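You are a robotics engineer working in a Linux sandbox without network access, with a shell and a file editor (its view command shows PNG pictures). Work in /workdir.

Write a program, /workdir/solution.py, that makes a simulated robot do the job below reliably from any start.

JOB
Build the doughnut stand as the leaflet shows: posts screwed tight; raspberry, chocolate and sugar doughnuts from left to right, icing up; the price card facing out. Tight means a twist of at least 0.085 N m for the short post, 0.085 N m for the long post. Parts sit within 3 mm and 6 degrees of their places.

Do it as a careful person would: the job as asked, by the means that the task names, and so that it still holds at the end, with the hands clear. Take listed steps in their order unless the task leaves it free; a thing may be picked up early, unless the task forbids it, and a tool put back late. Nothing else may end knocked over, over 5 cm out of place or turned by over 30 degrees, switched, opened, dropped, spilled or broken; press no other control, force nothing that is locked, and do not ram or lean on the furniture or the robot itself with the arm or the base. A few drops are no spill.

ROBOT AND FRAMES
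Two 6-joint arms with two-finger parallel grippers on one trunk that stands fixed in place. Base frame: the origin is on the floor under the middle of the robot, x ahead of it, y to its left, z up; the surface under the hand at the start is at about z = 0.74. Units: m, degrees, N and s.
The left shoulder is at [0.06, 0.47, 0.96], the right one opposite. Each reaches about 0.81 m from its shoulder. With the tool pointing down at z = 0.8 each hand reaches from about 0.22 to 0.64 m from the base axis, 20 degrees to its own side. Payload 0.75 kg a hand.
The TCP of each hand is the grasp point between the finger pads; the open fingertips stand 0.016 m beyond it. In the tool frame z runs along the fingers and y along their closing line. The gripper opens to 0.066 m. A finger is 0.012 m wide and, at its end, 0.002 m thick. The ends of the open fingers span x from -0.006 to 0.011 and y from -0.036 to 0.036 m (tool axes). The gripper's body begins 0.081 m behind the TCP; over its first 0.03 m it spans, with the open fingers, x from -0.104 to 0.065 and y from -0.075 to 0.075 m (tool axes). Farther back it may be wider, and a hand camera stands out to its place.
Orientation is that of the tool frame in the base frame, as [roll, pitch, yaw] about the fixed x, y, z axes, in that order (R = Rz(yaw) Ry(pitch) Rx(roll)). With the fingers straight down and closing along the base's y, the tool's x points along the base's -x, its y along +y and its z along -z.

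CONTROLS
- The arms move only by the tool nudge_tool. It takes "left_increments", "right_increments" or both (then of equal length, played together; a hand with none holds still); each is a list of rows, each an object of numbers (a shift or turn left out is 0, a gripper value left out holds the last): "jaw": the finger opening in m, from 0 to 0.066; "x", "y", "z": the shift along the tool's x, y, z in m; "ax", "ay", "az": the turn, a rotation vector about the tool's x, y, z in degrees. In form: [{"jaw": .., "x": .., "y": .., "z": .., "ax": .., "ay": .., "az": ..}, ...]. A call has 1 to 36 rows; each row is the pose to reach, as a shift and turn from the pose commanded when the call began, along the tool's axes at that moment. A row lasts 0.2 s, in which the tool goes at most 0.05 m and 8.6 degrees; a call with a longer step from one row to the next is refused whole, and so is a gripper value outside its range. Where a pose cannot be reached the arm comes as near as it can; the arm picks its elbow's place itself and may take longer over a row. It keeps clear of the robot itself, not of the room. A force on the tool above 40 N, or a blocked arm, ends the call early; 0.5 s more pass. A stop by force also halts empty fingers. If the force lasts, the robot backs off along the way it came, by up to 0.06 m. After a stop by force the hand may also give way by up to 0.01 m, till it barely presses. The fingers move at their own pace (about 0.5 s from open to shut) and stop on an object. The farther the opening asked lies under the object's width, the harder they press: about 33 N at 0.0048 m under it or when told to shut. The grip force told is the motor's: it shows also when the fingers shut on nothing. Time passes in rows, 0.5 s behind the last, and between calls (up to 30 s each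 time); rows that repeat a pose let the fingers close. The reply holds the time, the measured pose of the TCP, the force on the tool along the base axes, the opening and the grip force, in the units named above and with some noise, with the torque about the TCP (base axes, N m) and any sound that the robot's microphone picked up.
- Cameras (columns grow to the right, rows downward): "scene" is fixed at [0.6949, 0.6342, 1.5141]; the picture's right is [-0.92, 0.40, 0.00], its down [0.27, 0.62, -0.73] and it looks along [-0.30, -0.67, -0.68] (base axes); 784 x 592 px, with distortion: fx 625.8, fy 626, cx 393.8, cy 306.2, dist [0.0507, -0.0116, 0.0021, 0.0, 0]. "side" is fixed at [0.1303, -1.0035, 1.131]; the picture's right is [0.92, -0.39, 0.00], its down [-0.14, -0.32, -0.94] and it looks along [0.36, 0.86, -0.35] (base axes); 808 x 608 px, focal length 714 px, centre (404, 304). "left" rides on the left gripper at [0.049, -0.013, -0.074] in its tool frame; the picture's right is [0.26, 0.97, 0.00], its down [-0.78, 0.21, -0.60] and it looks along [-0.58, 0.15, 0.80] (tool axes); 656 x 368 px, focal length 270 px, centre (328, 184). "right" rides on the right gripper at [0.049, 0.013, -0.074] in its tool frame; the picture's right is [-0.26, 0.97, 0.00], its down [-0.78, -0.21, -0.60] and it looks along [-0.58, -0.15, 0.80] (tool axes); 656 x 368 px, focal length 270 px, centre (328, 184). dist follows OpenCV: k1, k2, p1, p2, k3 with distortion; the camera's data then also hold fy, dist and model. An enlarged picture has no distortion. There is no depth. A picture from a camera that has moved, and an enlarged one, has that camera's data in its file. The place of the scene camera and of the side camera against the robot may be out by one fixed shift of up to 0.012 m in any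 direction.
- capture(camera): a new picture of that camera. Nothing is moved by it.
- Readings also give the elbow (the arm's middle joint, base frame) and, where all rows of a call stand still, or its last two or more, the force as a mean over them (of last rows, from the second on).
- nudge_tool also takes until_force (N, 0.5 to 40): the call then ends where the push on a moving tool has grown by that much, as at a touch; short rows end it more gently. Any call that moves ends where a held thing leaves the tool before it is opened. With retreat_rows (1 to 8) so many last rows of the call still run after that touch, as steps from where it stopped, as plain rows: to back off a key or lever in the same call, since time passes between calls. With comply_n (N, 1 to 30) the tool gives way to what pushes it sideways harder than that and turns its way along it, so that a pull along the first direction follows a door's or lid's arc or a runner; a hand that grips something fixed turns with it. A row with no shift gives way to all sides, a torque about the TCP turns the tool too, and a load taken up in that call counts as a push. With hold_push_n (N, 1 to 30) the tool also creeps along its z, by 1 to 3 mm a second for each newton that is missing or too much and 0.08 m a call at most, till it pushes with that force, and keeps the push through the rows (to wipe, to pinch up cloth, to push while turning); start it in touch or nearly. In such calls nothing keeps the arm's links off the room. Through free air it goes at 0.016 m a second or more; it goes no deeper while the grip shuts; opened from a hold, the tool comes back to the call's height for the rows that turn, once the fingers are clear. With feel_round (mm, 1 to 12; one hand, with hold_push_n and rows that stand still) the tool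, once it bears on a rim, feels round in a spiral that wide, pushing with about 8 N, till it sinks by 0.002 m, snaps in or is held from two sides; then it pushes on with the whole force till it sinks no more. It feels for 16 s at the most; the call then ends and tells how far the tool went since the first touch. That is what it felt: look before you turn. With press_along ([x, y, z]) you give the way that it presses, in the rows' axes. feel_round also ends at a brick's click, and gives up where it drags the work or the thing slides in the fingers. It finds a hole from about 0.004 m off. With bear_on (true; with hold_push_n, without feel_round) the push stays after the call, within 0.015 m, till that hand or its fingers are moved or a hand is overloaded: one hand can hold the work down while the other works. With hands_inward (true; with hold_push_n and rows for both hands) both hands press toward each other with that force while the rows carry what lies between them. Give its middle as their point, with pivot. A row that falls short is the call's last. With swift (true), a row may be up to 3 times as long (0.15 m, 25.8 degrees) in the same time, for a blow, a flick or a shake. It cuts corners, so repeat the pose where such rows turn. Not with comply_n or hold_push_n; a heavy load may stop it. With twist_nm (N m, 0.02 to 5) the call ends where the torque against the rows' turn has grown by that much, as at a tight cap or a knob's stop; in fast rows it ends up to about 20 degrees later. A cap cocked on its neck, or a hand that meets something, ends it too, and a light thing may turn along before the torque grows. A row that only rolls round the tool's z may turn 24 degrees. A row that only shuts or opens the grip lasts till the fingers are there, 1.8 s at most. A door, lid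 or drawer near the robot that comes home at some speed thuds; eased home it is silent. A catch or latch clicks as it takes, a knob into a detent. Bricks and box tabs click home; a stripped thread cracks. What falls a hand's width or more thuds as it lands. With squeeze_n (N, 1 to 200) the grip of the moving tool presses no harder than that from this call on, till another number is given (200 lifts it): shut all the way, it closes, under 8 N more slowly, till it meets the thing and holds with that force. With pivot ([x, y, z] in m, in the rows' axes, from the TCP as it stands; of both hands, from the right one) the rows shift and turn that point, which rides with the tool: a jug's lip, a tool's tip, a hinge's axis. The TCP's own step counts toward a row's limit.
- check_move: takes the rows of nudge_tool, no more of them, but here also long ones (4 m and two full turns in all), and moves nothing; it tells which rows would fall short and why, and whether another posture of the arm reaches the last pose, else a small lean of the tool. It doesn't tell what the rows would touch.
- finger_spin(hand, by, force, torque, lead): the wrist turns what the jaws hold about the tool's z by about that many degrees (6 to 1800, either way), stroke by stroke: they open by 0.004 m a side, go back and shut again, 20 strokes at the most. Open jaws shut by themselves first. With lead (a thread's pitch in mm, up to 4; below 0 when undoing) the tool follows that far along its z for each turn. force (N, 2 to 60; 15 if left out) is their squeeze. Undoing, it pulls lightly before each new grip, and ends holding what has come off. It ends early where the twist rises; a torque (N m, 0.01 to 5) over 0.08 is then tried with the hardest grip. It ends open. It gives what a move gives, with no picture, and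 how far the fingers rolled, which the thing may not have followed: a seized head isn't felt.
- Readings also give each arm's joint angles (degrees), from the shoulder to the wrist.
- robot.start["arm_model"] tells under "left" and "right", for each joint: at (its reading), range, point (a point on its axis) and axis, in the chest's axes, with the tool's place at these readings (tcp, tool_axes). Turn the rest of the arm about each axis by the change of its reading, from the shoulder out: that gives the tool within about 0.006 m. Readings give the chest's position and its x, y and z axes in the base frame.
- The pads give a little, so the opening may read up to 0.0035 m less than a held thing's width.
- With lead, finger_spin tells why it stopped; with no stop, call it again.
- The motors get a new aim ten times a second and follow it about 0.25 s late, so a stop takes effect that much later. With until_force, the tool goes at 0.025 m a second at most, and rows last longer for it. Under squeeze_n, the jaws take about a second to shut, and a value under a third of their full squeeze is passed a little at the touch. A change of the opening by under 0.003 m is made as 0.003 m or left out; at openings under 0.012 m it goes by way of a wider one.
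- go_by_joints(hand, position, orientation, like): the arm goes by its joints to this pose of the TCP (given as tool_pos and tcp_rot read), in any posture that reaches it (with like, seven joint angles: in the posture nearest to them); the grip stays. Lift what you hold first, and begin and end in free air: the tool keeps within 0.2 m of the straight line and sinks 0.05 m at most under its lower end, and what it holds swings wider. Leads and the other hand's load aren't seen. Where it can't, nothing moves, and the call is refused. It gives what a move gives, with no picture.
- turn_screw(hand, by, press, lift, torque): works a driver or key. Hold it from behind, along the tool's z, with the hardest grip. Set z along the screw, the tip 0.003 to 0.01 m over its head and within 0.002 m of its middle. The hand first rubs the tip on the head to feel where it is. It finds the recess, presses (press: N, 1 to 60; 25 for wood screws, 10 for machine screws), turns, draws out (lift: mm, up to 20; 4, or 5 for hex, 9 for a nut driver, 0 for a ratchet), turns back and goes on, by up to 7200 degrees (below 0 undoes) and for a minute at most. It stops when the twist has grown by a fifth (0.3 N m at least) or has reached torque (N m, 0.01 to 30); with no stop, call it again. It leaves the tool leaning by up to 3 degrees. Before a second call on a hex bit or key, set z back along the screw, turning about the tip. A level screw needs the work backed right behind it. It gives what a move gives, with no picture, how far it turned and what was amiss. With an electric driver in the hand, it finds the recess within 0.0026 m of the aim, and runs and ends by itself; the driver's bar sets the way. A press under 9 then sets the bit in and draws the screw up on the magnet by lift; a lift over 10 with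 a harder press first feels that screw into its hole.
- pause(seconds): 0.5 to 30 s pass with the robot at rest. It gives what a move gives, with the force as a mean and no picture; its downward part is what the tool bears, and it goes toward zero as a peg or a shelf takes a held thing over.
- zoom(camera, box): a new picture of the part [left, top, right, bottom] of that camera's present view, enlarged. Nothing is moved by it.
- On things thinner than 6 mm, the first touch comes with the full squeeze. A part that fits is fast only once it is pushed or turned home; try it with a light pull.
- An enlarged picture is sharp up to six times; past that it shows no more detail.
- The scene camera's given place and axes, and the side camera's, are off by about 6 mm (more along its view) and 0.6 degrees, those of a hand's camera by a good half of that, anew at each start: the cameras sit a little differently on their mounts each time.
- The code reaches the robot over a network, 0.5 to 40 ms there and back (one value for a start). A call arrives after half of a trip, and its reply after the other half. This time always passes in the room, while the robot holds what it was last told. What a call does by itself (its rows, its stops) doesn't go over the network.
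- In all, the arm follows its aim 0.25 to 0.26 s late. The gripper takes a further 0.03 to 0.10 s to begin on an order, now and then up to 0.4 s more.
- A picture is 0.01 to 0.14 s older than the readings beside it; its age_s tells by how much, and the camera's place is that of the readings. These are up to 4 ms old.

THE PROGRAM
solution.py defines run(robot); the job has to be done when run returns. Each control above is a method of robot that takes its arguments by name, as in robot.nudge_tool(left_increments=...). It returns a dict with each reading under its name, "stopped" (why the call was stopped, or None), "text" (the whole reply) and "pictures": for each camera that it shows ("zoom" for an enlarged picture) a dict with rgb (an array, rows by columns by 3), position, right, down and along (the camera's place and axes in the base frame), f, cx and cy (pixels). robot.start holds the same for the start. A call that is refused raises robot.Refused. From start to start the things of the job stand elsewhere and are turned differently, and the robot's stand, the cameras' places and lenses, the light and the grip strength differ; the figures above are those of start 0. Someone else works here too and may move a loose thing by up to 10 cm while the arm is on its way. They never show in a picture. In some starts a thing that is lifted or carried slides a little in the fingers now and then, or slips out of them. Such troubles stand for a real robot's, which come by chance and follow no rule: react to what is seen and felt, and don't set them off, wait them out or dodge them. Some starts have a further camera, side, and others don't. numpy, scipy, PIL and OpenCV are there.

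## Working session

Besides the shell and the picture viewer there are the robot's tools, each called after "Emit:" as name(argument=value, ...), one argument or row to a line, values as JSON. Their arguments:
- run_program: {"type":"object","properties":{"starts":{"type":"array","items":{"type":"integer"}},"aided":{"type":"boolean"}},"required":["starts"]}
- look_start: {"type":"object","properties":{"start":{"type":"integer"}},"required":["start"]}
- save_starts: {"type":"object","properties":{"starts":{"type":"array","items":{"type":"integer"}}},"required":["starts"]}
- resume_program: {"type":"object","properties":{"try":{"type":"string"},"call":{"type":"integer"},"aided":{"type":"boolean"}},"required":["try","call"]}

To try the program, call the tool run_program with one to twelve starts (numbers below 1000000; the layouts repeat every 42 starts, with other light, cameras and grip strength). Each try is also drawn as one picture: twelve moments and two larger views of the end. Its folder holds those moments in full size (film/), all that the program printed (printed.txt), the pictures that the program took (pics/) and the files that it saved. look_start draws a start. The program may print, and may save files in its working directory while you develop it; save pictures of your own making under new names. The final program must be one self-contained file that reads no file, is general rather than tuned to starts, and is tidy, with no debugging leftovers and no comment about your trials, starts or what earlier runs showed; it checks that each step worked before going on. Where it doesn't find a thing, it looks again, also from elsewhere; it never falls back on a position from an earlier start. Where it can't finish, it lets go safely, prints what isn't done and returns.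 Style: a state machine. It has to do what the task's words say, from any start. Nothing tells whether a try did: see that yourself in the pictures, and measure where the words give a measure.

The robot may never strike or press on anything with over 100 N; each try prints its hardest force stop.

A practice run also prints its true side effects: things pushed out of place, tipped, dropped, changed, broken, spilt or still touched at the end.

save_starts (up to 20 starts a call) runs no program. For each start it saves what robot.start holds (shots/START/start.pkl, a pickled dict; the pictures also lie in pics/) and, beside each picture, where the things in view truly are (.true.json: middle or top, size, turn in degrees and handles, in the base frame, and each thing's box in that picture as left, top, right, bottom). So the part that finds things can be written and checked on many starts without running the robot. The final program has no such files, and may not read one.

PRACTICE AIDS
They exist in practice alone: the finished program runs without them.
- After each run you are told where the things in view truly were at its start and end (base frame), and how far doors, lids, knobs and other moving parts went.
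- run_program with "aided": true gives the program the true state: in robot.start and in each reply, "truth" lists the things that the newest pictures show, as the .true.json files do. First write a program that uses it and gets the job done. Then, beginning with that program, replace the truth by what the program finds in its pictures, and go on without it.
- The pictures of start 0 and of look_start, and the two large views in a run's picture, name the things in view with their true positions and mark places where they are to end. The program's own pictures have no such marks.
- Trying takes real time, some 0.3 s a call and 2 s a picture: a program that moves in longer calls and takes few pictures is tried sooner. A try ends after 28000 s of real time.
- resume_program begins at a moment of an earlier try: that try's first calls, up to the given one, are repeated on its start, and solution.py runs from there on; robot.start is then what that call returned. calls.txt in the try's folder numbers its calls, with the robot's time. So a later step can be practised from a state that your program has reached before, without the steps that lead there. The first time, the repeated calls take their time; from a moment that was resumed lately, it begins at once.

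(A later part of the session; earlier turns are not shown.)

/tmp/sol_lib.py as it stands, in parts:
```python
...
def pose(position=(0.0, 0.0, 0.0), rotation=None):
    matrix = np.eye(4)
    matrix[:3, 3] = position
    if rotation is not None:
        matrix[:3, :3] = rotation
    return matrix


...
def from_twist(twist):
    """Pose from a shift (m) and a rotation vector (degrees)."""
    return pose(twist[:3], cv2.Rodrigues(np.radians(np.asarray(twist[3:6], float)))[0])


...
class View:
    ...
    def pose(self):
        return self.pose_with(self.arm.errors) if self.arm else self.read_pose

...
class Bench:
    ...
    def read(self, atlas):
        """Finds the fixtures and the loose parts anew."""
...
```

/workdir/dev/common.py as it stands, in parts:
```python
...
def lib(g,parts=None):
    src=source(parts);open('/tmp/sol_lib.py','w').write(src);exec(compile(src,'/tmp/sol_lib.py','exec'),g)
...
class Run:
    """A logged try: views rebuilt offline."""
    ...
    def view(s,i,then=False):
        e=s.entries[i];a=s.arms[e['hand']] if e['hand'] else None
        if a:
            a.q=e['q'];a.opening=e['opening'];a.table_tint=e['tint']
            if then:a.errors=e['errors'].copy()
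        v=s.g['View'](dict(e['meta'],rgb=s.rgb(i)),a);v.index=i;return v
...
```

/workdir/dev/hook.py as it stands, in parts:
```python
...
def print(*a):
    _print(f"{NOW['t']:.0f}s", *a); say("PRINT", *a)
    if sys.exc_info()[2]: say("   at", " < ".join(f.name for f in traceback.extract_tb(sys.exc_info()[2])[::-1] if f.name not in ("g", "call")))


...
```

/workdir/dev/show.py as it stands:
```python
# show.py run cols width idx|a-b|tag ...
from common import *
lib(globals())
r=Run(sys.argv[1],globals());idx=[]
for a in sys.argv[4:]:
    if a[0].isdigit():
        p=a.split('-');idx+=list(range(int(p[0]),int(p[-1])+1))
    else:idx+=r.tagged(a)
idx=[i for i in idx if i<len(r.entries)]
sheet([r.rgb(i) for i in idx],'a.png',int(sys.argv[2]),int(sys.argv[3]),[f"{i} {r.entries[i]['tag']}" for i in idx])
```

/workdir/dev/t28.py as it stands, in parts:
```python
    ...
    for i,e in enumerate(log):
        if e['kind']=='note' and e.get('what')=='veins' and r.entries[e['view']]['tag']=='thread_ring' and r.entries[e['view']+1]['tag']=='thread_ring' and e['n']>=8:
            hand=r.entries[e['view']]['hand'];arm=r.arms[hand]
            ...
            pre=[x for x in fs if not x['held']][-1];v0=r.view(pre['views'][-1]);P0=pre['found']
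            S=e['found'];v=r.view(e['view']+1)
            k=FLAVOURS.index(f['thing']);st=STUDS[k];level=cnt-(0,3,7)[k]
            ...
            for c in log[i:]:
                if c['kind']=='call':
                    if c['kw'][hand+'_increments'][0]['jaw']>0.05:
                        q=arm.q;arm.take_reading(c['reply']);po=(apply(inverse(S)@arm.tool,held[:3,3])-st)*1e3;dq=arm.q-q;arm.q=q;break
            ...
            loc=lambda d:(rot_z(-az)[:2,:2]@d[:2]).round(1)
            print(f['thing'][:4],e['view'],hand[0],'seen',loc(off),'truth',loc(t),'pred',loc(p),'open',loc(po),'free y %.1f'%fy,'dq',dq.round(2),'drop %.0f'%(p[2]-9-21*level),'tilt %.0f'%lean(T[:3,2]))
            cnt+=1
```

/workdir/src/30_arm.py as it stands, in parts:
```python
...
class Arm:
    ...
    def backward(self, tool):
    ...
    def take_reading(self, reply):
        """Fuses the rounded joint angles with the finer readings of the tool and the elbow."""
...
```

Emit:
run_program(
  starts=[21,4,5],
)

```text
start 21: the program ran to its end; ended at 1313 s after 885 calls; force stops 0; side effects: none; picture: runs/028_start21/film.png
truly, at the start (base frame, m): marble stand base middle [0.414, 0.036, 0.762], turned 47.0 degrees; price card middle [0.334, 0.344, 0.775], turned -95.0 degrees; slate disc middle [0.362, 0.461, 0.744], turned -149.0 degrees; mini raspberry doughnut middle [0.38, -0.286, 0.756], turned 94.0 degrees; mini raspberry doughnut middle [0.585, -0.253, 0.756], turned 114.0 degrees; mini raspberry doughnut middle [0.3, -0.419, 0.756], turned -170.0 degrees; slate disc middle [0.62, 0.248, 0.744], turned -28.0 degrees; mini chocolate doughnut middle [0.279, -0.269, 0.756], turned 67.0 degrees; mini chocolate doughnut middle [0.459, -0.195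, 0.756], turned 2.0 degrees; mini chocolate doughnut middle [0.47, -0.365, 0.756], turned 69.0 degrees; mini chocolate doughnut middle [0.374, -0.201, 0.756], turned 136.0 degrees; slate disc middle [0.614, 0.134, 0.744], turned -12.0 degrees; mini sugar doughnut middle [0.385, -0.371, 0.756], turned -157.0 degrees; mini sugar doughnut middle [0.667, -0.386, 0.75], turned 16.0 degrees; mini sugar doughnut middle [0.465, -0.28, 0.756], turned -23.0 degrees; short post middle [0.49, 0.337, 0.79], turned -73.0 degrees
truly, at the end (base frame, m): marble stand base middle [0.386, 0.079, 0.762], turned 46.0 degrees; price card middle [0.421, 0.046, 0.791], turned 46.0 degrees; slate disc middle [0.311, 0.034, 0.772], turned 179.0 degrees; mini raspberry doughnut middle [0.311, 0.032, 0.787], turned 110.0 degrees; mini raspberry doughnut middle [0.311, 0.031, 0.808], turned 166.0 degrees; mini raspberry doughnut middle [0.31, 0.033, 0.829], turned -113.0 degrees; slate disc middle [0.371, 0.095, 0.772], turned -32.0 degrees; mini chocolate doughnut middle [0.37, 0.096, 0.829], turned 90.0 degrees; mini chocolate doughnut middle [0.37, 0.096, 0.787], turned 28.0 degrees; mini chocolate doughnut middle [0.37, 0.097, 0.85], turned 88.0 degrees; mini chocolate doughnut middle [0.37, 0.095, 0.808], turned 127.0 degrees; slate disc middle [0.429, 0.156, 0.772], turned -77.0 degrees; mini sugar doughnut middle [0.429, 0.159, 0.808], turned -141.0 degrees; mini sugar doughnut middle [0.429, 0.159, 0.829], turned 53.0 degrees; mini sugar doughnut middle [0.43, 0.157, 0.787], turned -13.0 degrees; short post middle [0.429, 0.156, 0.819], turned -139.0 degrees
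calls 885 t 1313.0 views 153 cpu 57

start 4: the program ran to its end; ended at 1669 s after 1044 calls; force stops 0; side effects: none; picture: runs/028_start4/film.png
truly, at the start (base frame, m): marble stand base middle [0.398, 0.118, 0.762], turned -8.0 degrees; price card middle [0.398, 0.327, 0.775], turned -99.0 degrees; slate disc middle [0.337, 0.52, 0.744], turned 61.0 degrees; mini raspberry doughnut middle [0.407, -0.163, 0.756], turned 100.0 degrees; mini raspberry doughnut middle [0.574, -0.134, 0.756], turned 167.0 degrees; mini raspberry doughnut middle [0.346, -0.304, 0.756], turned -8.0 degrees; slate disc middle [0.496, 0.269, 0.744], turned 90.0 degrees; mini chocolate doughnut middle [0.323, -0.178, 0.756], turned -59.0 degrees; mini chocolate doughnut middle [0.476, -0.065, 0.756], turned 8.0 degrees; mini chocolate doughnut middle [0.505, -0.233, 0.756], turned 75.0 degrees; mini chocolate doughnut middle [0.392, -0.08, 0.756], turned 142.0 degrees; slate disc middle [0.445, 0.595, 0.744], turned 3.0 degrees; mini sugar doughnut middle [0.421, -0.247, 0.756], turned -151.0 degrees; mini sugar doughnut middle [0.52, -0.43, 0.75], turned -168.0 degrees; mini sugar doughnut middle [0.491, -0.149, 0.756], turned -17.0 degrees; short post middle [0.665, 0.334, 0.79], turned -124.0 degrees
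truly, at the end (base frame, m): marble stand base middle [0.397, 0.12, 0.762], turned -8.0 degrees; price card middle [0.39, 0.072, 0.791], turned -8.0 degrees; slate disc middle [0.316, 0.154, 0.772], turned 3.0 degrees; mini raspberry doughnut middle [0.316, 0.154, 0.808], turned 141.0 degrees; mini raspberry doughnut middle [0.316, 0.153, 0.787], turned -155.0 degrees; mini raspberry doughnut middle [0.314, 0.155, 0.829], turned 53.0 degrees; slate disc middle [0.485, 0.129, 0.772], turned -19.0 degrees; mini chocolate doughnut middle [0.399, 0.144, 0.808], turned -21.0 degrees; mini chocolate doughnut middle [0.401, 0.142, 0.85], turned -17.0 degrees; mini chocolate doughnut middle [0.4, 0.144, 0.829], turned 57.0 degrees; mini chocolate doughnut middle [0.4, 0.142, 0.787], turned 85.0 degrees; slate disc middle [0.4, 0.142, 0.772], turned -125.0 degrees; mini sugar doughnut middle [0.486, 0.131, 0.808], turned 142.0 degrees; mini sugar doughnut middle [0.485, 0.131, 0.829], turned 164.0 degrees; mini sugar doughnut middle [0.486, 0.131, 0.787], turned -74.0 degrees; short post middle [0.484, 0.13, 0.819], turned 109.0 degrees
calls 1044 t 1669.2 views 159 cpu 66

start 5: the program ran to its end; ended at 1545 s after 1023 calls; force stops 0; side effects: mini sugar is still touched; picture: runs/028_start5/film.png
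truly, at the start (base frame, m): marble stand base middle [0.427, 0.074, 0.762], turned -59.0 degrees; price card middle [0.357, 0.316, 0.775], turned -105.0 degrees; slate disc middle [0.513, 0.502, 0.744], turned 26.0 degrees; mini raspberry doughnut middle [0.472, -0.222, 0.756], turned 90.0 degrees; mini raspberry doughnut middle [0.706, -0.252, 0.752], turned -166.0 degrees; mini raspberry doughnut middle [0.399, -0.4, 0.75], turned -65.0 degrees; slate disc middle [0.411, 0.495, 0.744], turned -145.0 degrees; mini chocolate doughnut middle [0.387, -0.223, 0.756], turned -69.0 degrees; mini chocolate doughnut middle [0.557, -0.137, 0.756], turned -2.0 degrees; mini chocolate doughnut middle [0.557, -0.307, 0.756], turned 65.0 degrees; mini chocolate doughnut middle [0.472, -0.137, 0.756], turned 132.0 degrees; slate disc middle [0.615, 0.152, 0.744], turned 87.0 degrees; mini sugar doughnut middle [0.472, -0.307, 0.756], turned -161.0 degrees; mini sugar doughnut middle [0.688, -0.355, 0.754], turned -101.0 degrees; mini sugar doughnut middle [0.557, -0.222, 0.756], turned -27.0 degrees; short post middle [0.606, 0.375, 0.79], turned -91.0 degrees
truly, at the end (base frame, m): marble stand base middle [0.365, 0.107, 0.762], turned -80.0 degrees; price card middle [0.357, 0.316, 0.775], turned -105.0 degrees; slate disc middle [0.373, 0.194, 0.772], turned -25.0 degrees; mini raspberry doughnut middle [0.374, 0.197, 0.787], turned -2.0 degrees; mini raspberry doughnut middle [0.371, 0.196, 0.829], turned -113.0 degrees; mini raspberry doughnut middle [0.374, 0.194, 0.808], turned -147.0 degrees; slate disc middle [0.387, 0.112, 0.772], turned -166.0 degrees; mini chocolate doughnut middle [0.386, 0.112, 0.829], turned 178.0 degrees; mini chocolate doughnut middle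 [0.388, 0.111, 0.787], turned 31.0 degrees; mini chocolate doughnut middle [0.388, 0.11, 0.85], turned -47.0 degrees; mini chocolate doughnut middle [0.387, 0.11, 0.808], turned 161.0 degrees; slate disc middle [0.402, 0.028, 0.772], turned 146.0 degrees; mini sugar doughnut middle [0.402, 0.026, 0.787], turned -121.0 degrees; mini sugar doughnut middle [0.688, -0.355, 0.754], turned -101.0 degrees; mini sugar doughnut middle [0.259, -0.571, 1.039], turned -67.0 degrees; short post middle [0.372, 0.194, 0.819], turned -163.0 degrees
201s Setback in PLACE_BASE: the left arm was stopped: stopped in row 17 (left hand): the arm was blocked; the commanded pose is now the measured one
260s Setback in SURVEY: the card's holder is not in sight
1414s Setback in DOUGHNUTS: a sugar is not where it was
1521s Setback in DOUGHNUTS: there is no room to fit the sugar
1528s Setback in DOUGHNUTS: there is no room to fit the sugar
1539s Setback in DOUGHNUTS: there is no room to fit the sugar
calls 1023 t 1545.0 views 207 cpu 72
```

```bash
cd /workdir; cp -r src /tmp/src_028; sed -n '1,30p' runs/028_start5/trace.txt | cut -c1-140; echo ...; grep -n -B12 -A3 "sugar is not where" runs/028_start5/trace.txt | cut -c1-140; grep -B12 -m1 "no room" runs/028_start5/trace.txt | cut -c1-140; sed -n '/CARD/,$p' runs/028_start21/trace.txt | cut -c1-120;  sed -n '/CARD/,$p' runs/028_start4/trace.txt | cut -c1-120
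```

```text
0s c0 v-1 survey
28s c21 v8 calibrate
71s c38 v16 calibrated 0.91 8
106s c58 v25 calibrate
150s c76 v33 calibrated 0.90 16
150s c76 v33 bench {'disc': 3, 'card': 1, 'raspberry': 3, 'chocolate': 4, 'sugar': 3, 'short post': 2, 'long post': 1} ['long post', 'short 
150s c76 v33 == call 76 PLACE_BASE
150s c76 v33 drag left [-86.9 -23.3   0. ] tilt 20
169s c79 v34    veins 61 [-0.5  0.5 -0.9  0.1]
201s c94 v34 STOP stopped in row 17 (left hand): the arm was blocked; the commanded pose is now the measured one
201s c94 v34 PRINT Setback in PLACE_BASE: the left arm was stopped: stopped in row 17 (left hand): the arm was blocked; the commanded pose i
201s c94 v34    at send < follow < line < drag < place_base < work
207s c98 v34 survey
257s c135 v52 find_base
260s c137 v53    veins 228 [-0.4  0.1  0.4 -0.1]
260s c137 v53 PRINT Setback in SURVEY: the card's holder is not in sight
260s c137 v53    at read_holder < read < survey < survey < work
266s c140 v53 survey
318s c178 v71 find_base
321s c180 v72    veins 226 [-0.4  0.   0.4 -0. ]
321s c180 v72 bench {'disc': 3, 'card': 1, 'raspberry': 3, 'chocolate': 4, 'sugar': 3, 'short post': 2, 'long post': 1} ['long post', 'short
321s c180 v72 == call 180 PLACE_BASE
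321s c180 v72 drag left [ 7.8 29.   0. ] tilt 0
334s c183 v73    veins 101 [-0.1 -0.5 -0.1  0. ]
351s c195 v73 find_base
353s c197 v74    veins 179 [-0.5  0.3 -0.9 -0.1]
353s c197 v74    base [401.4 104.9] -68
353s c197 v74 == call 197 PLACE_BASE
353s c197 v74 drag left [-77.9 -45.    0. ] tilt 20
357s c199 v75    veins 53 [-0.8  0.9 -0.5  0. ]
...
261-1382s c916 v170    fit chocolate  [-2.7  1.3  2.7  0.8  0.6  0. ] s0.63
262-1383s c918 v171    fit chocolate  [ 0.4  0.9 -0.3 -1.   1.1  0. ] s0.67
263-1391s c923 v172    held chocolate [-0.7 -0.1  0. ] [-0.   0.3 -0. ] s0.88
264-1391s c923 v172    picked True 0.0464 4.1
265-1391s c923 v172 thread_ring 1
266-1397s c925 v173    held chocolate [ 2.1  0.6 -1.1] [ 0.  -0.4  0. ] s0.55
267-1397s c925 v173    veins 0 [0. 0. 0. 0.]
268-1397s c925 v173 find_base
269-1399s c927 v174    veins 25 [-0.5  0.8 -1.3 -0.2]
270-1408s c934 v175 == call 934 DOUGHNUTS
271-1408s c934 v175 pick right sugar [ 556. -224.  746.] tilt 10 az 30
272-1414s c936 v176    fit sugar  [-2.   0.1 -0.   0.   0.   0. ] s0.05
273:1414s c936 v176 PRINT Setback in DOUGHNUTS: a sugar is not where it was
274-1414s c936 v176    at measure < pick < fetch < doughnuts < work
275-1419s c939 v176 survey
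276-1471s c977 v194 find_base
1492s c991 v198    held sugar [-0.6  0.5  0.1] [0.  0.2 0. ] s0.95
1492s c991 v198    picked True 0.046 4.8
1492s c991 v198 thread_ring 2
1496s c993 v199    held sugar [ 0.  0. -0.] [0.  0.2 0. ] s0.83
1496s c993 v199    veins 64 [-0.9  0.2 -0.6  0.1]
1507s c1003 v200 == call 1003 DOUGHNUTS
1507s c1003 v200 pick right sugar [ 604. -252.  746.] tilt 10 az 20
1512s c1005 v201    fit sugar  [ 1.6  2.4  0.9  0.9 -3.4 -0. ] s0.83
1514s c1007 v202    fit sugar  [ 0.4 -0.1  0.2  0.3 -2.7  0. ] s0.96
1521s c1012 v203    held sugar [-0.5 -0.1  0.7] [0. 0. 0.] s1.00
1521s c1012 v203    picked True 0.049 3.6
1521s c1012 v203 thread_ring 2
1521s c1012 v203 PRINT Setback in DOUGHNUTS: there is no room to fit the sugar
1248s c837 v143 == call 837 CARD
1248s c837 v143 pick left card [332. 344. 752.] tilt 0 az -96
1257s c843 v146    fit card  [ 0.3  2.6 -0.8  3.  -0.   0.4] s0.89
1258s c845 v147    fit card  [-0.1  0.3 -0.2  0.3  0.1  0.1] s0.91
1267s c852 v147    picked True 0.0019 29.2
1267s c852 v147 insert_card
1274s c854 v148    held card [-0.5 -0.   0.8] [-0.  -1.4 -0. ] s0.41
1274s c854 v148    veins 13 [ 0.4  0.2 -0.2 -0. ]
1276s c856 v149    veins 18 [ 0.3  0.6 -0.4 -0.1]
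1285s c866 v149    press 3.7 of 5.0 [0.3 0.2]
1290s c872 v149    press 4.4 of 7.0 [1.4 0.1]
1292s c875 v149    play 1.0
1296s c878 v149 == call 878 INSPECT
1606s c997 v149 == call 997 CARD
1606s c997 v149 pick left card [400. 324. 752.] tilt 0 az -100
1617s c1003 v152    fit card  [ 0.4  2.7  0.9  3.7 -0.6  0.5] s0.86
1618s c1005 v153    fit card  [-0.3  2.4 -0.5  2.7  0.5  0.4] s0.90
1625s c1010 v153    picked True 0.002 22.2
1625s c1010 v153 insert_card
1631s c1012 v154    held card [ 0.6  0.  -0.2] [-0.   0.3  0. ] s0.52
1631s c1012 v154    veins 11 [-0.1 -0.3 -0.6 -0.2]
1634s c1014 v155    veins 18 [-0.3 -0.2 -0.3  0.1]
1643s c1025 v155    press 4.5 of 5.0 [ 0.  -0.2]
1648s c1031 v155    press 5.8 of 7.0 [0.2 0.1]
1650s c1034 v155    play 0.6
1654s c1037 v155 == call 1037 INSPECT
```

View /workdir/runs/028_start5/film.png

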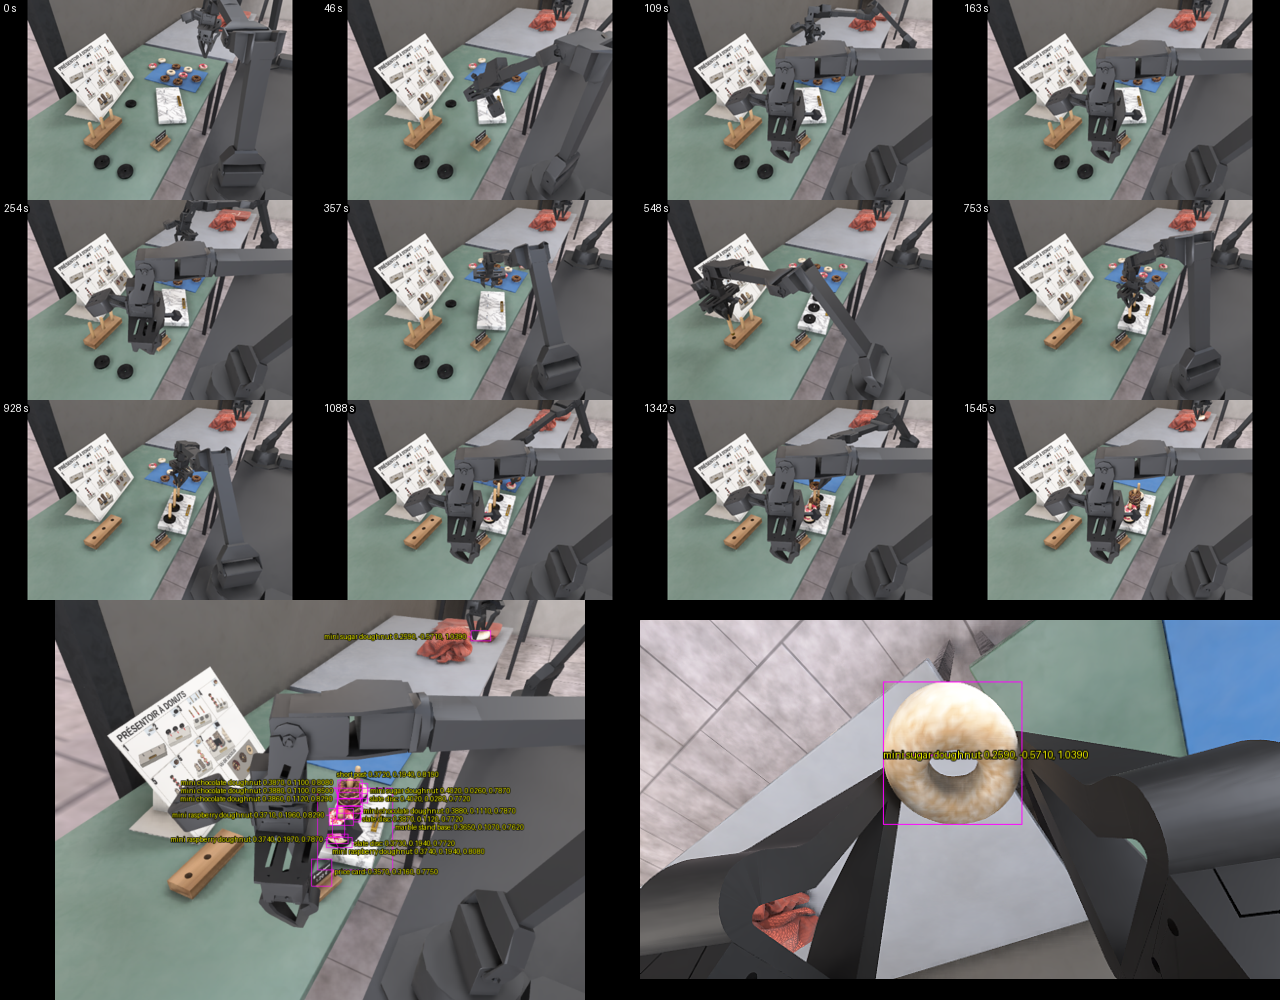

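```bash
cd /workdir/dev && cat > t36.py <<'EOF'
from common import *
lib(globals())
r=Run(sys.argv[1],globals());h=sys.argv[2]
for c in r.calls:
    if int(sys.argv[3])<=c['n']<=int(sys.argv[4]) and h+'_force' in c['reply']:
        p=c['reply'];rows=c['kw'].get(h+'_increments',[])
        print(c['n'],c['name'][:5],len(rows),p['t'],np.array(p[h+'_tool_pos'])*1e3,np.array(p[h+'_joint angles']),p[h+'_force'],p[h+'_opening'],(p['stopped'] or '')[:30])
EOF
python3 t36.py 028_start5 left 80 96; python3 show.py 028_start5 3 600 34 53 72
```

```text
80 nudge 7 171.4 [490.6  16.8 799.6] [ 42.8  56.6   0.   50.4  13.7  57.7 -39.1] [0.8, -1.0, 1.4] 0.03 
81 nudge 5 173.0 [489.6  16.8 789.9] [ 42.8  57.1   0.   51.4  14.1  56.1 -39.1] [-0.9, 0.1, 1.4] 0.03 
82 nudge 1 173.8 [491.1  17.6 790.9] [ 42.8  57.    0.   51.4  13.6  56.  -39.1] [5.3, -5.9, -1.7] 0.03 
83 nudge 1 174.5 [489.1  17.8 791.1] [ 42.8  56.8   0.   51.7  14.   56.3 -39.1] [-0.2, -0.3, -0.1] 0.03 
84 nudge 1 175.2 [492.4  15.2 793.5] [ 42.8  56.9   0.   51.3  14.   55.6 -39.3] [-1.6, 1.6, 0.5] 0.03 
85 nudge 5 176.8 [491.2  14.7 793.3] [ 42.9  56.9   0.   51.3  14.   55.7 -39.3] [2.5, -3.6, -0.3] 0.0053 
86 nudge 3 177.9 [489.   17.4 793.4] [ 43.1  54.8   0.   55.5  13.8  52.2 -38.1] [16.0, -13.5, -5.4] 0.0053 
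87 nudge 5 179.4 [484.2  20.5 793.3] [ 43.4  53.3   0.   58.6  13.4  50.3 -37. ] [16.0, -8.6, -6.3] 0.0053 
88 nudge 8 181.5 [477.1  20.8 793.6] [ 44.1  51.8   0.   61.5  12.5  48.4 -35.3] [16.5, -7.1, 0.0] 0.0053 
89 nudge 9 183.8 [477.   20.7 793.6] [ 44.2  51.9   0.   61.2  12.   48.7 -33.6] [6.3, 7.6, 2.5] 0.0053 
90 nudge 12 186.8 [476.9  20.9 793.5] [ 44.4  51.5   0.   62.2  11.3  47.5 -32.1] [11.3, 6.2, 7.0] 0.0053 
91 nudge 14 190.1 [473.6  20.2 793.2] [ 44.9  50.7   0.   63.8  10.7  46.1 -30.9] [11.4, 6.3, 7.2] 0.0053 
92 nudge 15 193.6 [466.7  18.5 793.3] [ 45.5  49.9   0.   65.5  10.6  45.  -30.6] [16.0, 3.7, 8.1] 0.0053 
93 nudge 15 197.1 [464.9  18.2 793. ] [ 45.8  49.3   0.   66.8  10.2  43.5 -29.1] [16.2, 5.6, 8.7] 0.0053 
94 nudge 17 201.4 [458.2  15.7 792.4] [ 46.6  48.9   0.   67.8   9.8  42.9 -27.9] [-0.4, -0.9, 0.2] 0.0053 stopped in row 17 (left hand):
95 pause 0 202.9 [458.2  15.7 792.4] [ 46.6  48.9   0.   67.9   9.8  42.9 -27.9] [1.1, -1.7, -1.1] 0.0053 
96 nudge 3 204.3 [458.8  14.7 792.6] [ 46.6  48.8   0.   67.9  10.   42.5 -28. ] [2.8, -2.6, 0.2] 0.0175 
```

View /workdir/out/a.png

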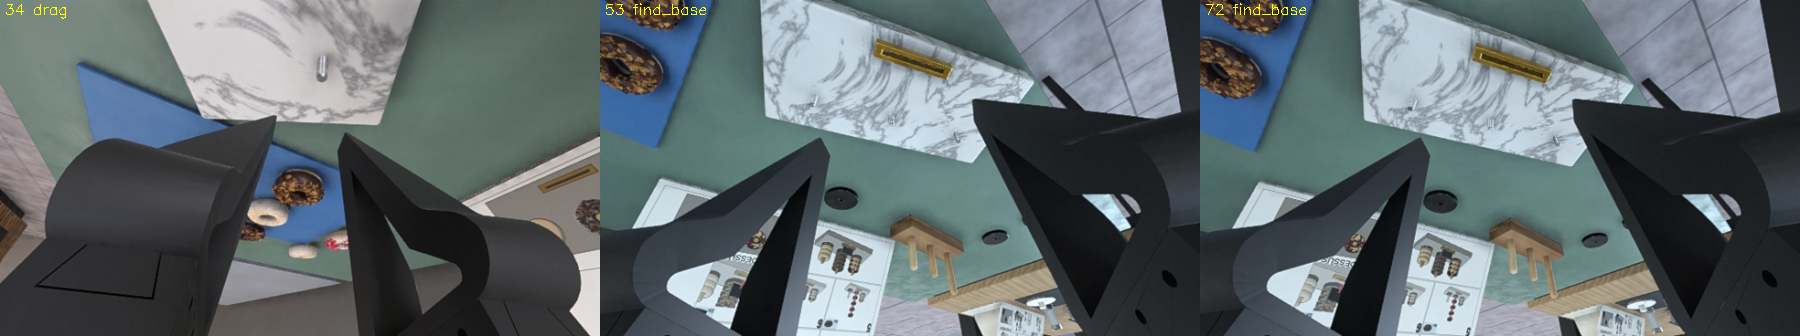

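```bash
cd /workdir/dev && sed -n '88,95p' ../runs/028_start5/calls.txt | cut -c1-400; cat > t37.py <<'EOF'
from common import *
lib(globals())
r=Run(sys.argv[1],globals());h=sys.argv[2];a=r.arms[h];cmd=None
for c in r.calls:
    p=c['reply'];k=c['kw']
    if c['name']=='go_by_joints' and k['hand']==h: cmd=pose(k['position'],Rotation.from_euler('xyz',k['orientation'],degrees=True).as_matrix())
    if h+'_increments' in k and cmd is not None:
        row=k[h+'_increments'][-1];cmd=cmd@from_twist([row[x] for x in('x','y','z','ax','ay','az')])
    if int(sys.argv[3])<=c['n']<=int(sys.argv[4]) and h+'_force' in p:
        a.take_reading(p);print(c['n'],len(k.get(h+'_increments',[])),'cmd-tool',((cmd[:3,3]-p[h+'_tool_pos'])*1e3).round(0),'dq',(a.backward(cmd)-a.q).round(1),p[h+'_force'],(np.array(p[h+'_tool_pos'])*1e3).round(0))
EOF
python3 t37.py 028_start5 left 85 94; python3 t37.py 028_start5 left 186 194;  python3 t37.py 028_start5 left 203 217; python3 t37.py 028_start21 left 80 96
```

```text
88 181.5 s nudge_tool
89 183.8 s nudge_tool
90 186.8 s nudge_tool
91 190.1 s nudge_tool
92 193.6 s nudge_tool
93 197.1 s nudge_tool
94 201.4 s nudge_tool
95 202.9 s pause
85 5 cmd-tool [ 6. -3. 20.] dq [-0.1 -1.7 -0.2 -0.1 -0.3  0.1] [2.5, -3.6, -0.3] [491.  15. 793.]
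86 3 cmd-tool [ -9. -10.  23.] dq [ 1.2 -2.4  0.2 -0.1  1.3  0.2] [16.0, -13.5, -5.4] [489.  17. 793.]
87 5 cmd-tool [-19. -18.  21.] dq [ 2.3 -2.3  0.5  0.3  1.1  0.1] [16.0, -8.6, -6.3] [484.  20. 793.]
88 8 cmd-tool [-30. -26.  18.] dq [ 3.5 -2.   0.4  0.8  1.1  0.2] [16.5, -7.1, 0.0] [477.  21. 794.]
89 9 cmd-tool [-41. -36.   4.] dq [ 4.9 -0.2 -0.4  0.7  0.7  0.3] [6.3, 7.6, 2.5] [477.  21. 794.]
90 12 cmd-tool [-53. -38.  -3.] dq [ 5.7 -0.   0.5  1.2  0.7 -0. ] [11.3, 6.2, 7.0] [477.  21. 794.]
91 14 cmd-tool [-59. -40.  -5.] dq [ 6.2  0.1  0.6  1.8  1.  -0.4] [11.4, 6.3, 7.2] [474.  20. 793.]
92 15 cmd-tool [-63. -40.  -7.] dq [ 6.6  0.3  0.6  1.4  1.2 -0. ] [16.0, 3.7, 8.1] [467.  18. 793.]
93 15 cmd-tool [-70. -42.  -9.] dq [ 7.3  0.3  0.9  1.6  1.5 -0.2] [16.2, 5.6, 8.7] [465.  18. 793.]
94 17 cmd-tool [-73. -42. -10.] dq [ 7.5  0.3  1.2  1.9  1.2 -0.5] [-0.4, -0.9, 0.2] [458.  16. 792.]
186 1 cmd-tool [ 3. -2.  9.] dq [-0.1 -1.2  0.2  0.  -0.5 -0. ] [1.2, -1.7, 0.5] [388. 168. 789.]
187 1 cmd-tool [ 3. -2.  9.] dq [-0.1 -1.2  0.2  0.1 -0.3 -0.1] [2.0, -1.9, -0.4] [388. 168. 789.]
188 5 cmd-tool [ 5. -3. 11.] dq [-0.2 -1.3 -0.3  0.   0.1 -0.2] [-0.2, -1.3, 0.3] [388. 167. 789.]
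189 3 cmd-tool [11. 14. 14.] dq [-2.1 -2.1  0.6 -0.4  1.1 -0.3] [6.8, -13.9, -6.0] [388. 167. 789.]
190 6 cmd-tool [16. 21. 14.] dq [-3.1 -2.   0.4 -1.1  1.2 -0. ] [4.1, -15.1, -4.2] [386. 176. 789.]
191 7 cmd-tool [21. 24. 14.] dq [-3.8 -1.9  0.1 -1.3  0.9  0.3] [-0.4, -13.4, -0.6] [388. 189. 788.]
192 6 cmd-tool [25. 19.  7.] dq [-3.6 -0.4 -1.  -1.3 -0.1  0.2] [-10.4, -4.0, 2.0] [390. 194. 788.]
193 2 cmd-tool [ 5. -3. 10.] dq [-0.1 -1.2 -0.3 -0.  -0.1  0. ] [-1.2, -0.3, -1.3] [390. 194. 788.]
194 3 cmd-tool [ 6. -3. 10.] dq [-0.1 -1.2 -0.3 -0.1 -0.  -0.1] [-0.6, 0.1, 0.0] [390. 194. 788.]
203 1 cmd-tool [ 7. -7. 19.] dq [-0.1 -1.4 -0.8  0.2 -0.3  0. ] [-2.7, 2.0, -0.6] [456.  40. 792.]
204 1 cmd-tool [5. 1. 6.] dq [-0.4 -0.6  0.1  0.2 -0.4 -0.1] [0.9, -1.0, 2.0] [455.  41. 791.]
205 5 cmd-tool [ 6. -5. 18.] dq [-0.  -1.5 -0.5 -0.3 -0.2  0.1] [0.8, -1.3, -0.7] [455.  41. 790.]
206 3 cmd-tool [ -9. -16.  24.] dq [ 1.6 -2.5  0.3  0.4 -0.1 -0.1] [9.3, -6.1, -4.2] [454.  41. 790.]
207 6 cmd-tool [-19. -24.  24.] dq [ 2.9 -2.5  0.2  0.2  0.3  0.3] [14.1, -5.7, -6.3] [451.  40. 790.]
208 8 cmd-tool [-20. -24.  23.] dq [ 2.9 -2.3 -0.   0.5  0.3  0.1] [10.0, -4.9, -9.9] [434.  30. 790.]
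209 7 cmd-tool [-27. -31.  11.] dq [ 3.8 -0.6 -0.8  0.8 -0.4  0.1] [2.1, 11.4, 2.0] [432.  29. 790.]
210 9 cmd-tool [-35. -40.  11.] dq [ 5.  -0.3 -1.2  1.  -0.8  0.2] [0.0, 17.4, 5.0] [432.  29. 790.]
211 10 cmd-tool [-44. -46.  11.] dq [ 5.9 -0.5 -0.9  1.4 -0.9 -0.1] [0.8, 18.9, 6.4] [432.  29. 790.]
212 13 cmd-tool [-23. -31.  11.] dq [ 3.4 -0.3 -1.2  0.9 -1.  -0.1] [-3.1, 18.5, 7.6] [403.   9. 790.]
213 8 cmd-tool [-32. -36.  12.] dq [ 4.4 -0.4 -1.1  0.9 -1.1  0.1] [-0.4, 18.2, 5.7] [402.   9. 790.]
214 9 cmd-tool [-41. -41.  12.] dq [ 5.4 -0.4 -1.2  1.1 -0.9  0.1] [1.4, 18.6, 5.7] [402.   9. 790.]
215 10 cmd-tool [-41. -41.  12.] dq [ 5.3 -0.4 -1.2  1.4 -0.9 -0.4] [1.4, 17.3, 5.3] [402.   9. 790.]
216 3 cmd-tool [ 4. -6. 18.] dq [ 0.  -1.6 -0.1 -0.1 -0.5 -0. ] [-1.0, -0.5, -0.4] [403.   9. 789.]
217 3 cmd-tool [ 5. -6. 17.] dq [-0.  -1.5 -0.4  0.2 -0.3 -0.1] [-0.2, -0.5, -1.1] [403.   9. 790.]
80 1 cmd-tool [ 1. -6. 15.] dq [ 0.2 -1.5 -0.3  0.3  0.2 -0.1] [3.5, -3.9, -0.8] [400.  53. 786.]
81 1 cmd-tool [ 8. -7. 20.] dq [-0.1 -1.5 -1.2 -0.1  0.1  0. ] [-2.5, 2.1, -0.4] [398.  52. 787.]
82 5 cmd-tool [ 5. -5. 16.] dq [-0.1 -1.4 -0.5 -0.1  0.1  0.1] [1.2, -1.5, 0.3] [398.  52. 787.]
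83 3 cmd-tool [ 6.  3. 23.] dq [-0.7 -2.8  0.6 -0.2  0.9 -0.4] [9.4, -14.2, -5.0] [393.  58. 787.]
84 4 cmd-tool [ 7.  5. 22.] dq [-0.9 -2.6  0.3 -0.3  1.4 -0.1] [8.2, -12.4, -8.6] [387.  67. 787.]
85 4 cmd-tool [ 9.  7. 20.] dq [-1.2 -2.6  0.6 -0.3  0.8 -0.1] [8.8, -13.7, -4.6] [382.  76. 788.]
86 4 cmd-tool [10.  9. 19.] dq [-1.4 -2.5  0.6 -0.6  1.  -0.1] [7.2, -14.5, -5.1] [377.  84. 788.]
87 4 cmd-tool [12.  9. 18.] dq [-1.6 -2.2  0.1 -0.5  1.3 -0.3] [4.9, -12.0, -3.6] [372.  94. 788.]
88 3 cmd-tool [12. 11.  4.] dq [-1.8 -0.4 -0.3 -0.4  0.9 -0.1] [-1.6, -5.9, 0.2] [371.  95. 788.]
89 2 cmd-tool [ 5. -5. 14.] dq [-0.1 -1.3 -0.6 -0.1  0.1  0.2] [0.5, -2.4, -0.7] [371.  95. 788.]
90 3 cmd-tool [ 6. -6. 14.] dq [-0.1 -1.3 -0.6 -0.2 -0.3  0.1] [-0.3, 1.1, -0.5] [370.  96. 788.]
91 5 cmd-tool [ 7. -8. 22.] dq [-0.  -1.9 -1.2 -0.   0.2  0.2] [-0.9, 0.2, -2.5] [370.  96. 830.]
92 15 cmd-tool [-0. -4. 10.] dq [ 0.3 -0.4 -1.3  0.   0.3 -0.2] [-3.8, 6.0, -1.8] [365.  83. 968.]
94 15 cmd-tool [3. 1. 6.] dq [-0.3 -1.3  0.2 -0.1 -0.4  0. ] [4.0, 0.0, -1.6] [366. 460. 824.]
96 4 cmd-tool [1. 1. 1.] dq [-0.2 -0.1  0.   0.1 -0.2 -0. ] [1.0, -1.1, 1.5] [365. 462. 786.]
```

```bash
cd /workdir/dev; python3 - <<'EOF'
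s=open('t28.py').read()
s=s.replace("TR={","""TR={'028_start21':([0.386,0.079,46],[(311,32),(311,31),(310,33),(370,96),(370,95),(370,96),(370,97),(430,157),(429,159),(429,159)],[(311,33.5),(370.5,94.8),(429.3,156)]),
'028_start4':([0.397,0.12,-8],[(316,153),(316,154),(314,155),(400,142),(399,144),(400,144),(401,142),(486,131),(486,131),(485,131)],[(316,153.8),(400,142),(484.4,129.7)]),
'028_start5':([0,0,-80],[(374,197),(374,194),(371,196),(388,111),(387,110),(386,112),(388,110),(402,26)],[(372.4,194.3),(387,111.5),(402,27.7)]),
""")
s=s.replace("and e['n']>=8:",":").replace("r.entries[e['view']+1]['tag']=='thread_ring'","r.entries[e['view']+1]['tag'] in ('thread_ring','find_base')")
s=s.replace("S=e['found'];v=r.view(e['view']+1)","S=e['found'];v=r.view(e['view']+1+(e['n']<8))")
s=s.replace("                if c['kind']=='call':\n","                if c['kind']=='call' and c['name']=='nudge_tool':\n")
s=s.replace("'free y %.1f'%fy,'dq',dq.round(2),","'held x %.1f %.1f %.1f'%tuple(1e3*x for x in (fs[-2]['guess'][0,3],fs[-2]['found'][0,3],held[0,3])),'ncc %.2f'%-o.fun,")
open('t28.py','w').write(s)
EOF
python3 t28.py 028_start21 028_start4 028_start5
```

```text
rasp 73 r seen [0.2 3.1] truth [-1.3 -0.8] pred [-0.5 -0.1] open [ 0.6 -0.2] held x 3.1 2.9 3.0 ncc 0.29 drop 10 tilt 3
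rasp 78 r seen [-0.4  1.1] truth [-2.3 -1. ] pred [-0.1  0.2] open [-0.   0.2] held x 3.1 1.5 1.4 ncc 0.85 drop 4 tilt 1
rasp 83 r seen [-1.   4.5] truth [-0.9  0.7] pred [-0.5 -0.7] open [ 0.5 -0.8] held x 3.3 2.0 2.2 ncc 0.24 drop 2 tilt 0
choc 88 r seen [-2.1  5. ] truth [1.  0.8] pred [-0.3 -0.2] open [-0.4  0.3] held x 8.1 7.9 7.8 ncc 0.18 drop 20 tilt 22
choc 97 l seen [-4.9 -0.3] truth [-0.2 -0.5] pred [0.1 0.2] open [-0.7  0.3] held x 7.2 6.9 7.5 ncc 0.14 drop 3 tilt 19
choc 106 l seen [4.3 2.9] truth [-1.3  0.3] pred [-0.  -0.3] open [-1.1 -1.1] held x 7.7 5.1 4.8 ncc 0.17 drop 3 tilt 16
choc 115 l seen [4.4 5.2] truth [-2.1  0.9] pred [-0.4  0.1] open [-1.7 -0.7] held x 5.7 5.1 4.7 ncc 0.14 drop 3 tilt 17
suga 124 l seen [-2.7  2.5] truth [-0.9  0.8] pred [-0.2  0.1] open [-1.5  0.6] held x 8.3 5.8 5.8 ncc 0.29 drop 3 tilt 19
suga 133 l seen [ 0.7 -4.8] truth [-3.  -0.5] pred [0.1 0.1] open [-0.2 -0.9] held x 5.2 4.4 4.3 ncc 0.09 drop 4 tilt 14
suga 142 l seen [-3.2  3.1] truth [-3.  0.] pred [-0.3  0.2] open [-0.6 -0.6] held x 6.8 5.1 5.4 ncc 0.36 drop 3 tilt 17
rasp 68 r seen [ 2.9 -2.5] truth [-0.7 -0.4] pred [0.2 0.2] open [ 0.2 -0. ] held x 9.9 8.6 8.7 ncc 0.17 drop 2 tilt 25
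rasp 77 l seen [-3.  -1.8] truth [-0.1  0.1] pred [-0.5  0. ] open [-0.8  0. ] held x 3.5 3.1 4.3 ncc 0.15 drop 3 tilt 2
rasp 86 l seen [-5.1  1.8] truth [-2.3 -0.3] pred [-0.6  0.1] open [-0.8  0.2] held x 1.9 1.0 1.6 ncc 0.21 drop 2 tilt 1
choc 91 l seen [-0.4 -2.7] truth [0. 0.] pred [-0.   0.3] open [-0.9  0.9] held x 10.8 8.3 8.3 ncc 0.19 drop 8 tilt 29
choc 100 l seen [-3.3  0. ] truth [-2.2  0.2] pred [-0.1  0. ] open [-2.  -0.9] held x 2.7 2.6 2.9 ncc 0.12 drop 8 tilt 1
choc 109 l seen [5.7 3.5] truth [-2.  -0.3] pred [-0.6 -0. ] open [0.1 0.9] held x 3.7 3.5 3.4 ncc 0.17 drop 4 tilt 1
choc 118 l seen [-5.7  0.9] truth [-0.3  1. ] pred [ 0.1 -0.1] open [0.4 0.8] held x 1.8 2.7 2.4 ncc 0.18 drop 3 tilt 2
suga 127 l seen [-2.5  2.2] truth [-2.  -0.6] pred [-0.2  0. ] open [ 0.  -0.2] held x 2.9 2.0 1.8 ncc 0.32 drop 9 tilt 0
suga 136 l seen [-3.4  0.5] truth [-1.8 -0.9] pred [-0. -0.] open [-0.3  0.4] held x 1.2 1.1 1.0 ncc 0.21 drop 4 tilt 5
suga 145 l seen [1.1 6.4] truth [-1.1 -1. ] pred [-0.4 -0.2] open [ 0.5 -0.7] held x 1.1 1.0 0.9 ncc 0.18 drop 3 tilt 6
rasp 120 l seen [4.2 4.8] truth [-2.4 -2. ] pred [ 0.1 -0.3] open [-0.4 -0.3] held x 6.5 5.9 5.9 ncc 0.19 drop 4 tilt 25
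rasp 129 l seen [-3.5 -1.8] truth [-1.2  1.1] pred [-0.1  0.4] open [-1.1  0.9] held x 9.4 8.9 9.1 ncc 0.14 drop 3 tilt 28
rasp 138 l seen [2.2 1. ] truth [-2.2  0.4] pred [-0.2 -0.6] open [ 0.4 -1. ] held x 7.5 5.5 5.9 ncc 0.11 drop 3 tilt 17
choc 143 r seen [-6.1  4.6] truth [-0.1 -1.1] pred [-1.1  0.2] open [-0.5  0.1] held x 9.4 8.8 8.8 ncc 0.23 drop 21 tilt 30
choc 157 r seen [ 0.5 -0.4] truth [-1.4 -0.5] pred [0.  0.3] open [0.7 0.7] held x 11.1 9.3 9.3 ncc 0.72 drop 3 tilt 29
choc 163 r seen [ 4.9 -3.9] truth [0.1 1.1] pred [0.5 0.8] open [1.1 0.8] held x 9.8 10.6 10.9 ncc 0.18 drop 3 tilt 30
choc 173 r seen [-2.8 -4.8] truth [-0.8 -1.6] pred [ 0.1 -0.3] open [-0.3  0.3] held x 9.6 8.8 11.0 ncc 0.17 drop 1 tilt 30
suga 199 r seen [0.5 0.5] truth [-1.5 -0.8] pred [-0.   0.3] open [0.1 0.2] held x 4.7 4.1 4.1 ncc 0.78 drop 8 tilt 8
```

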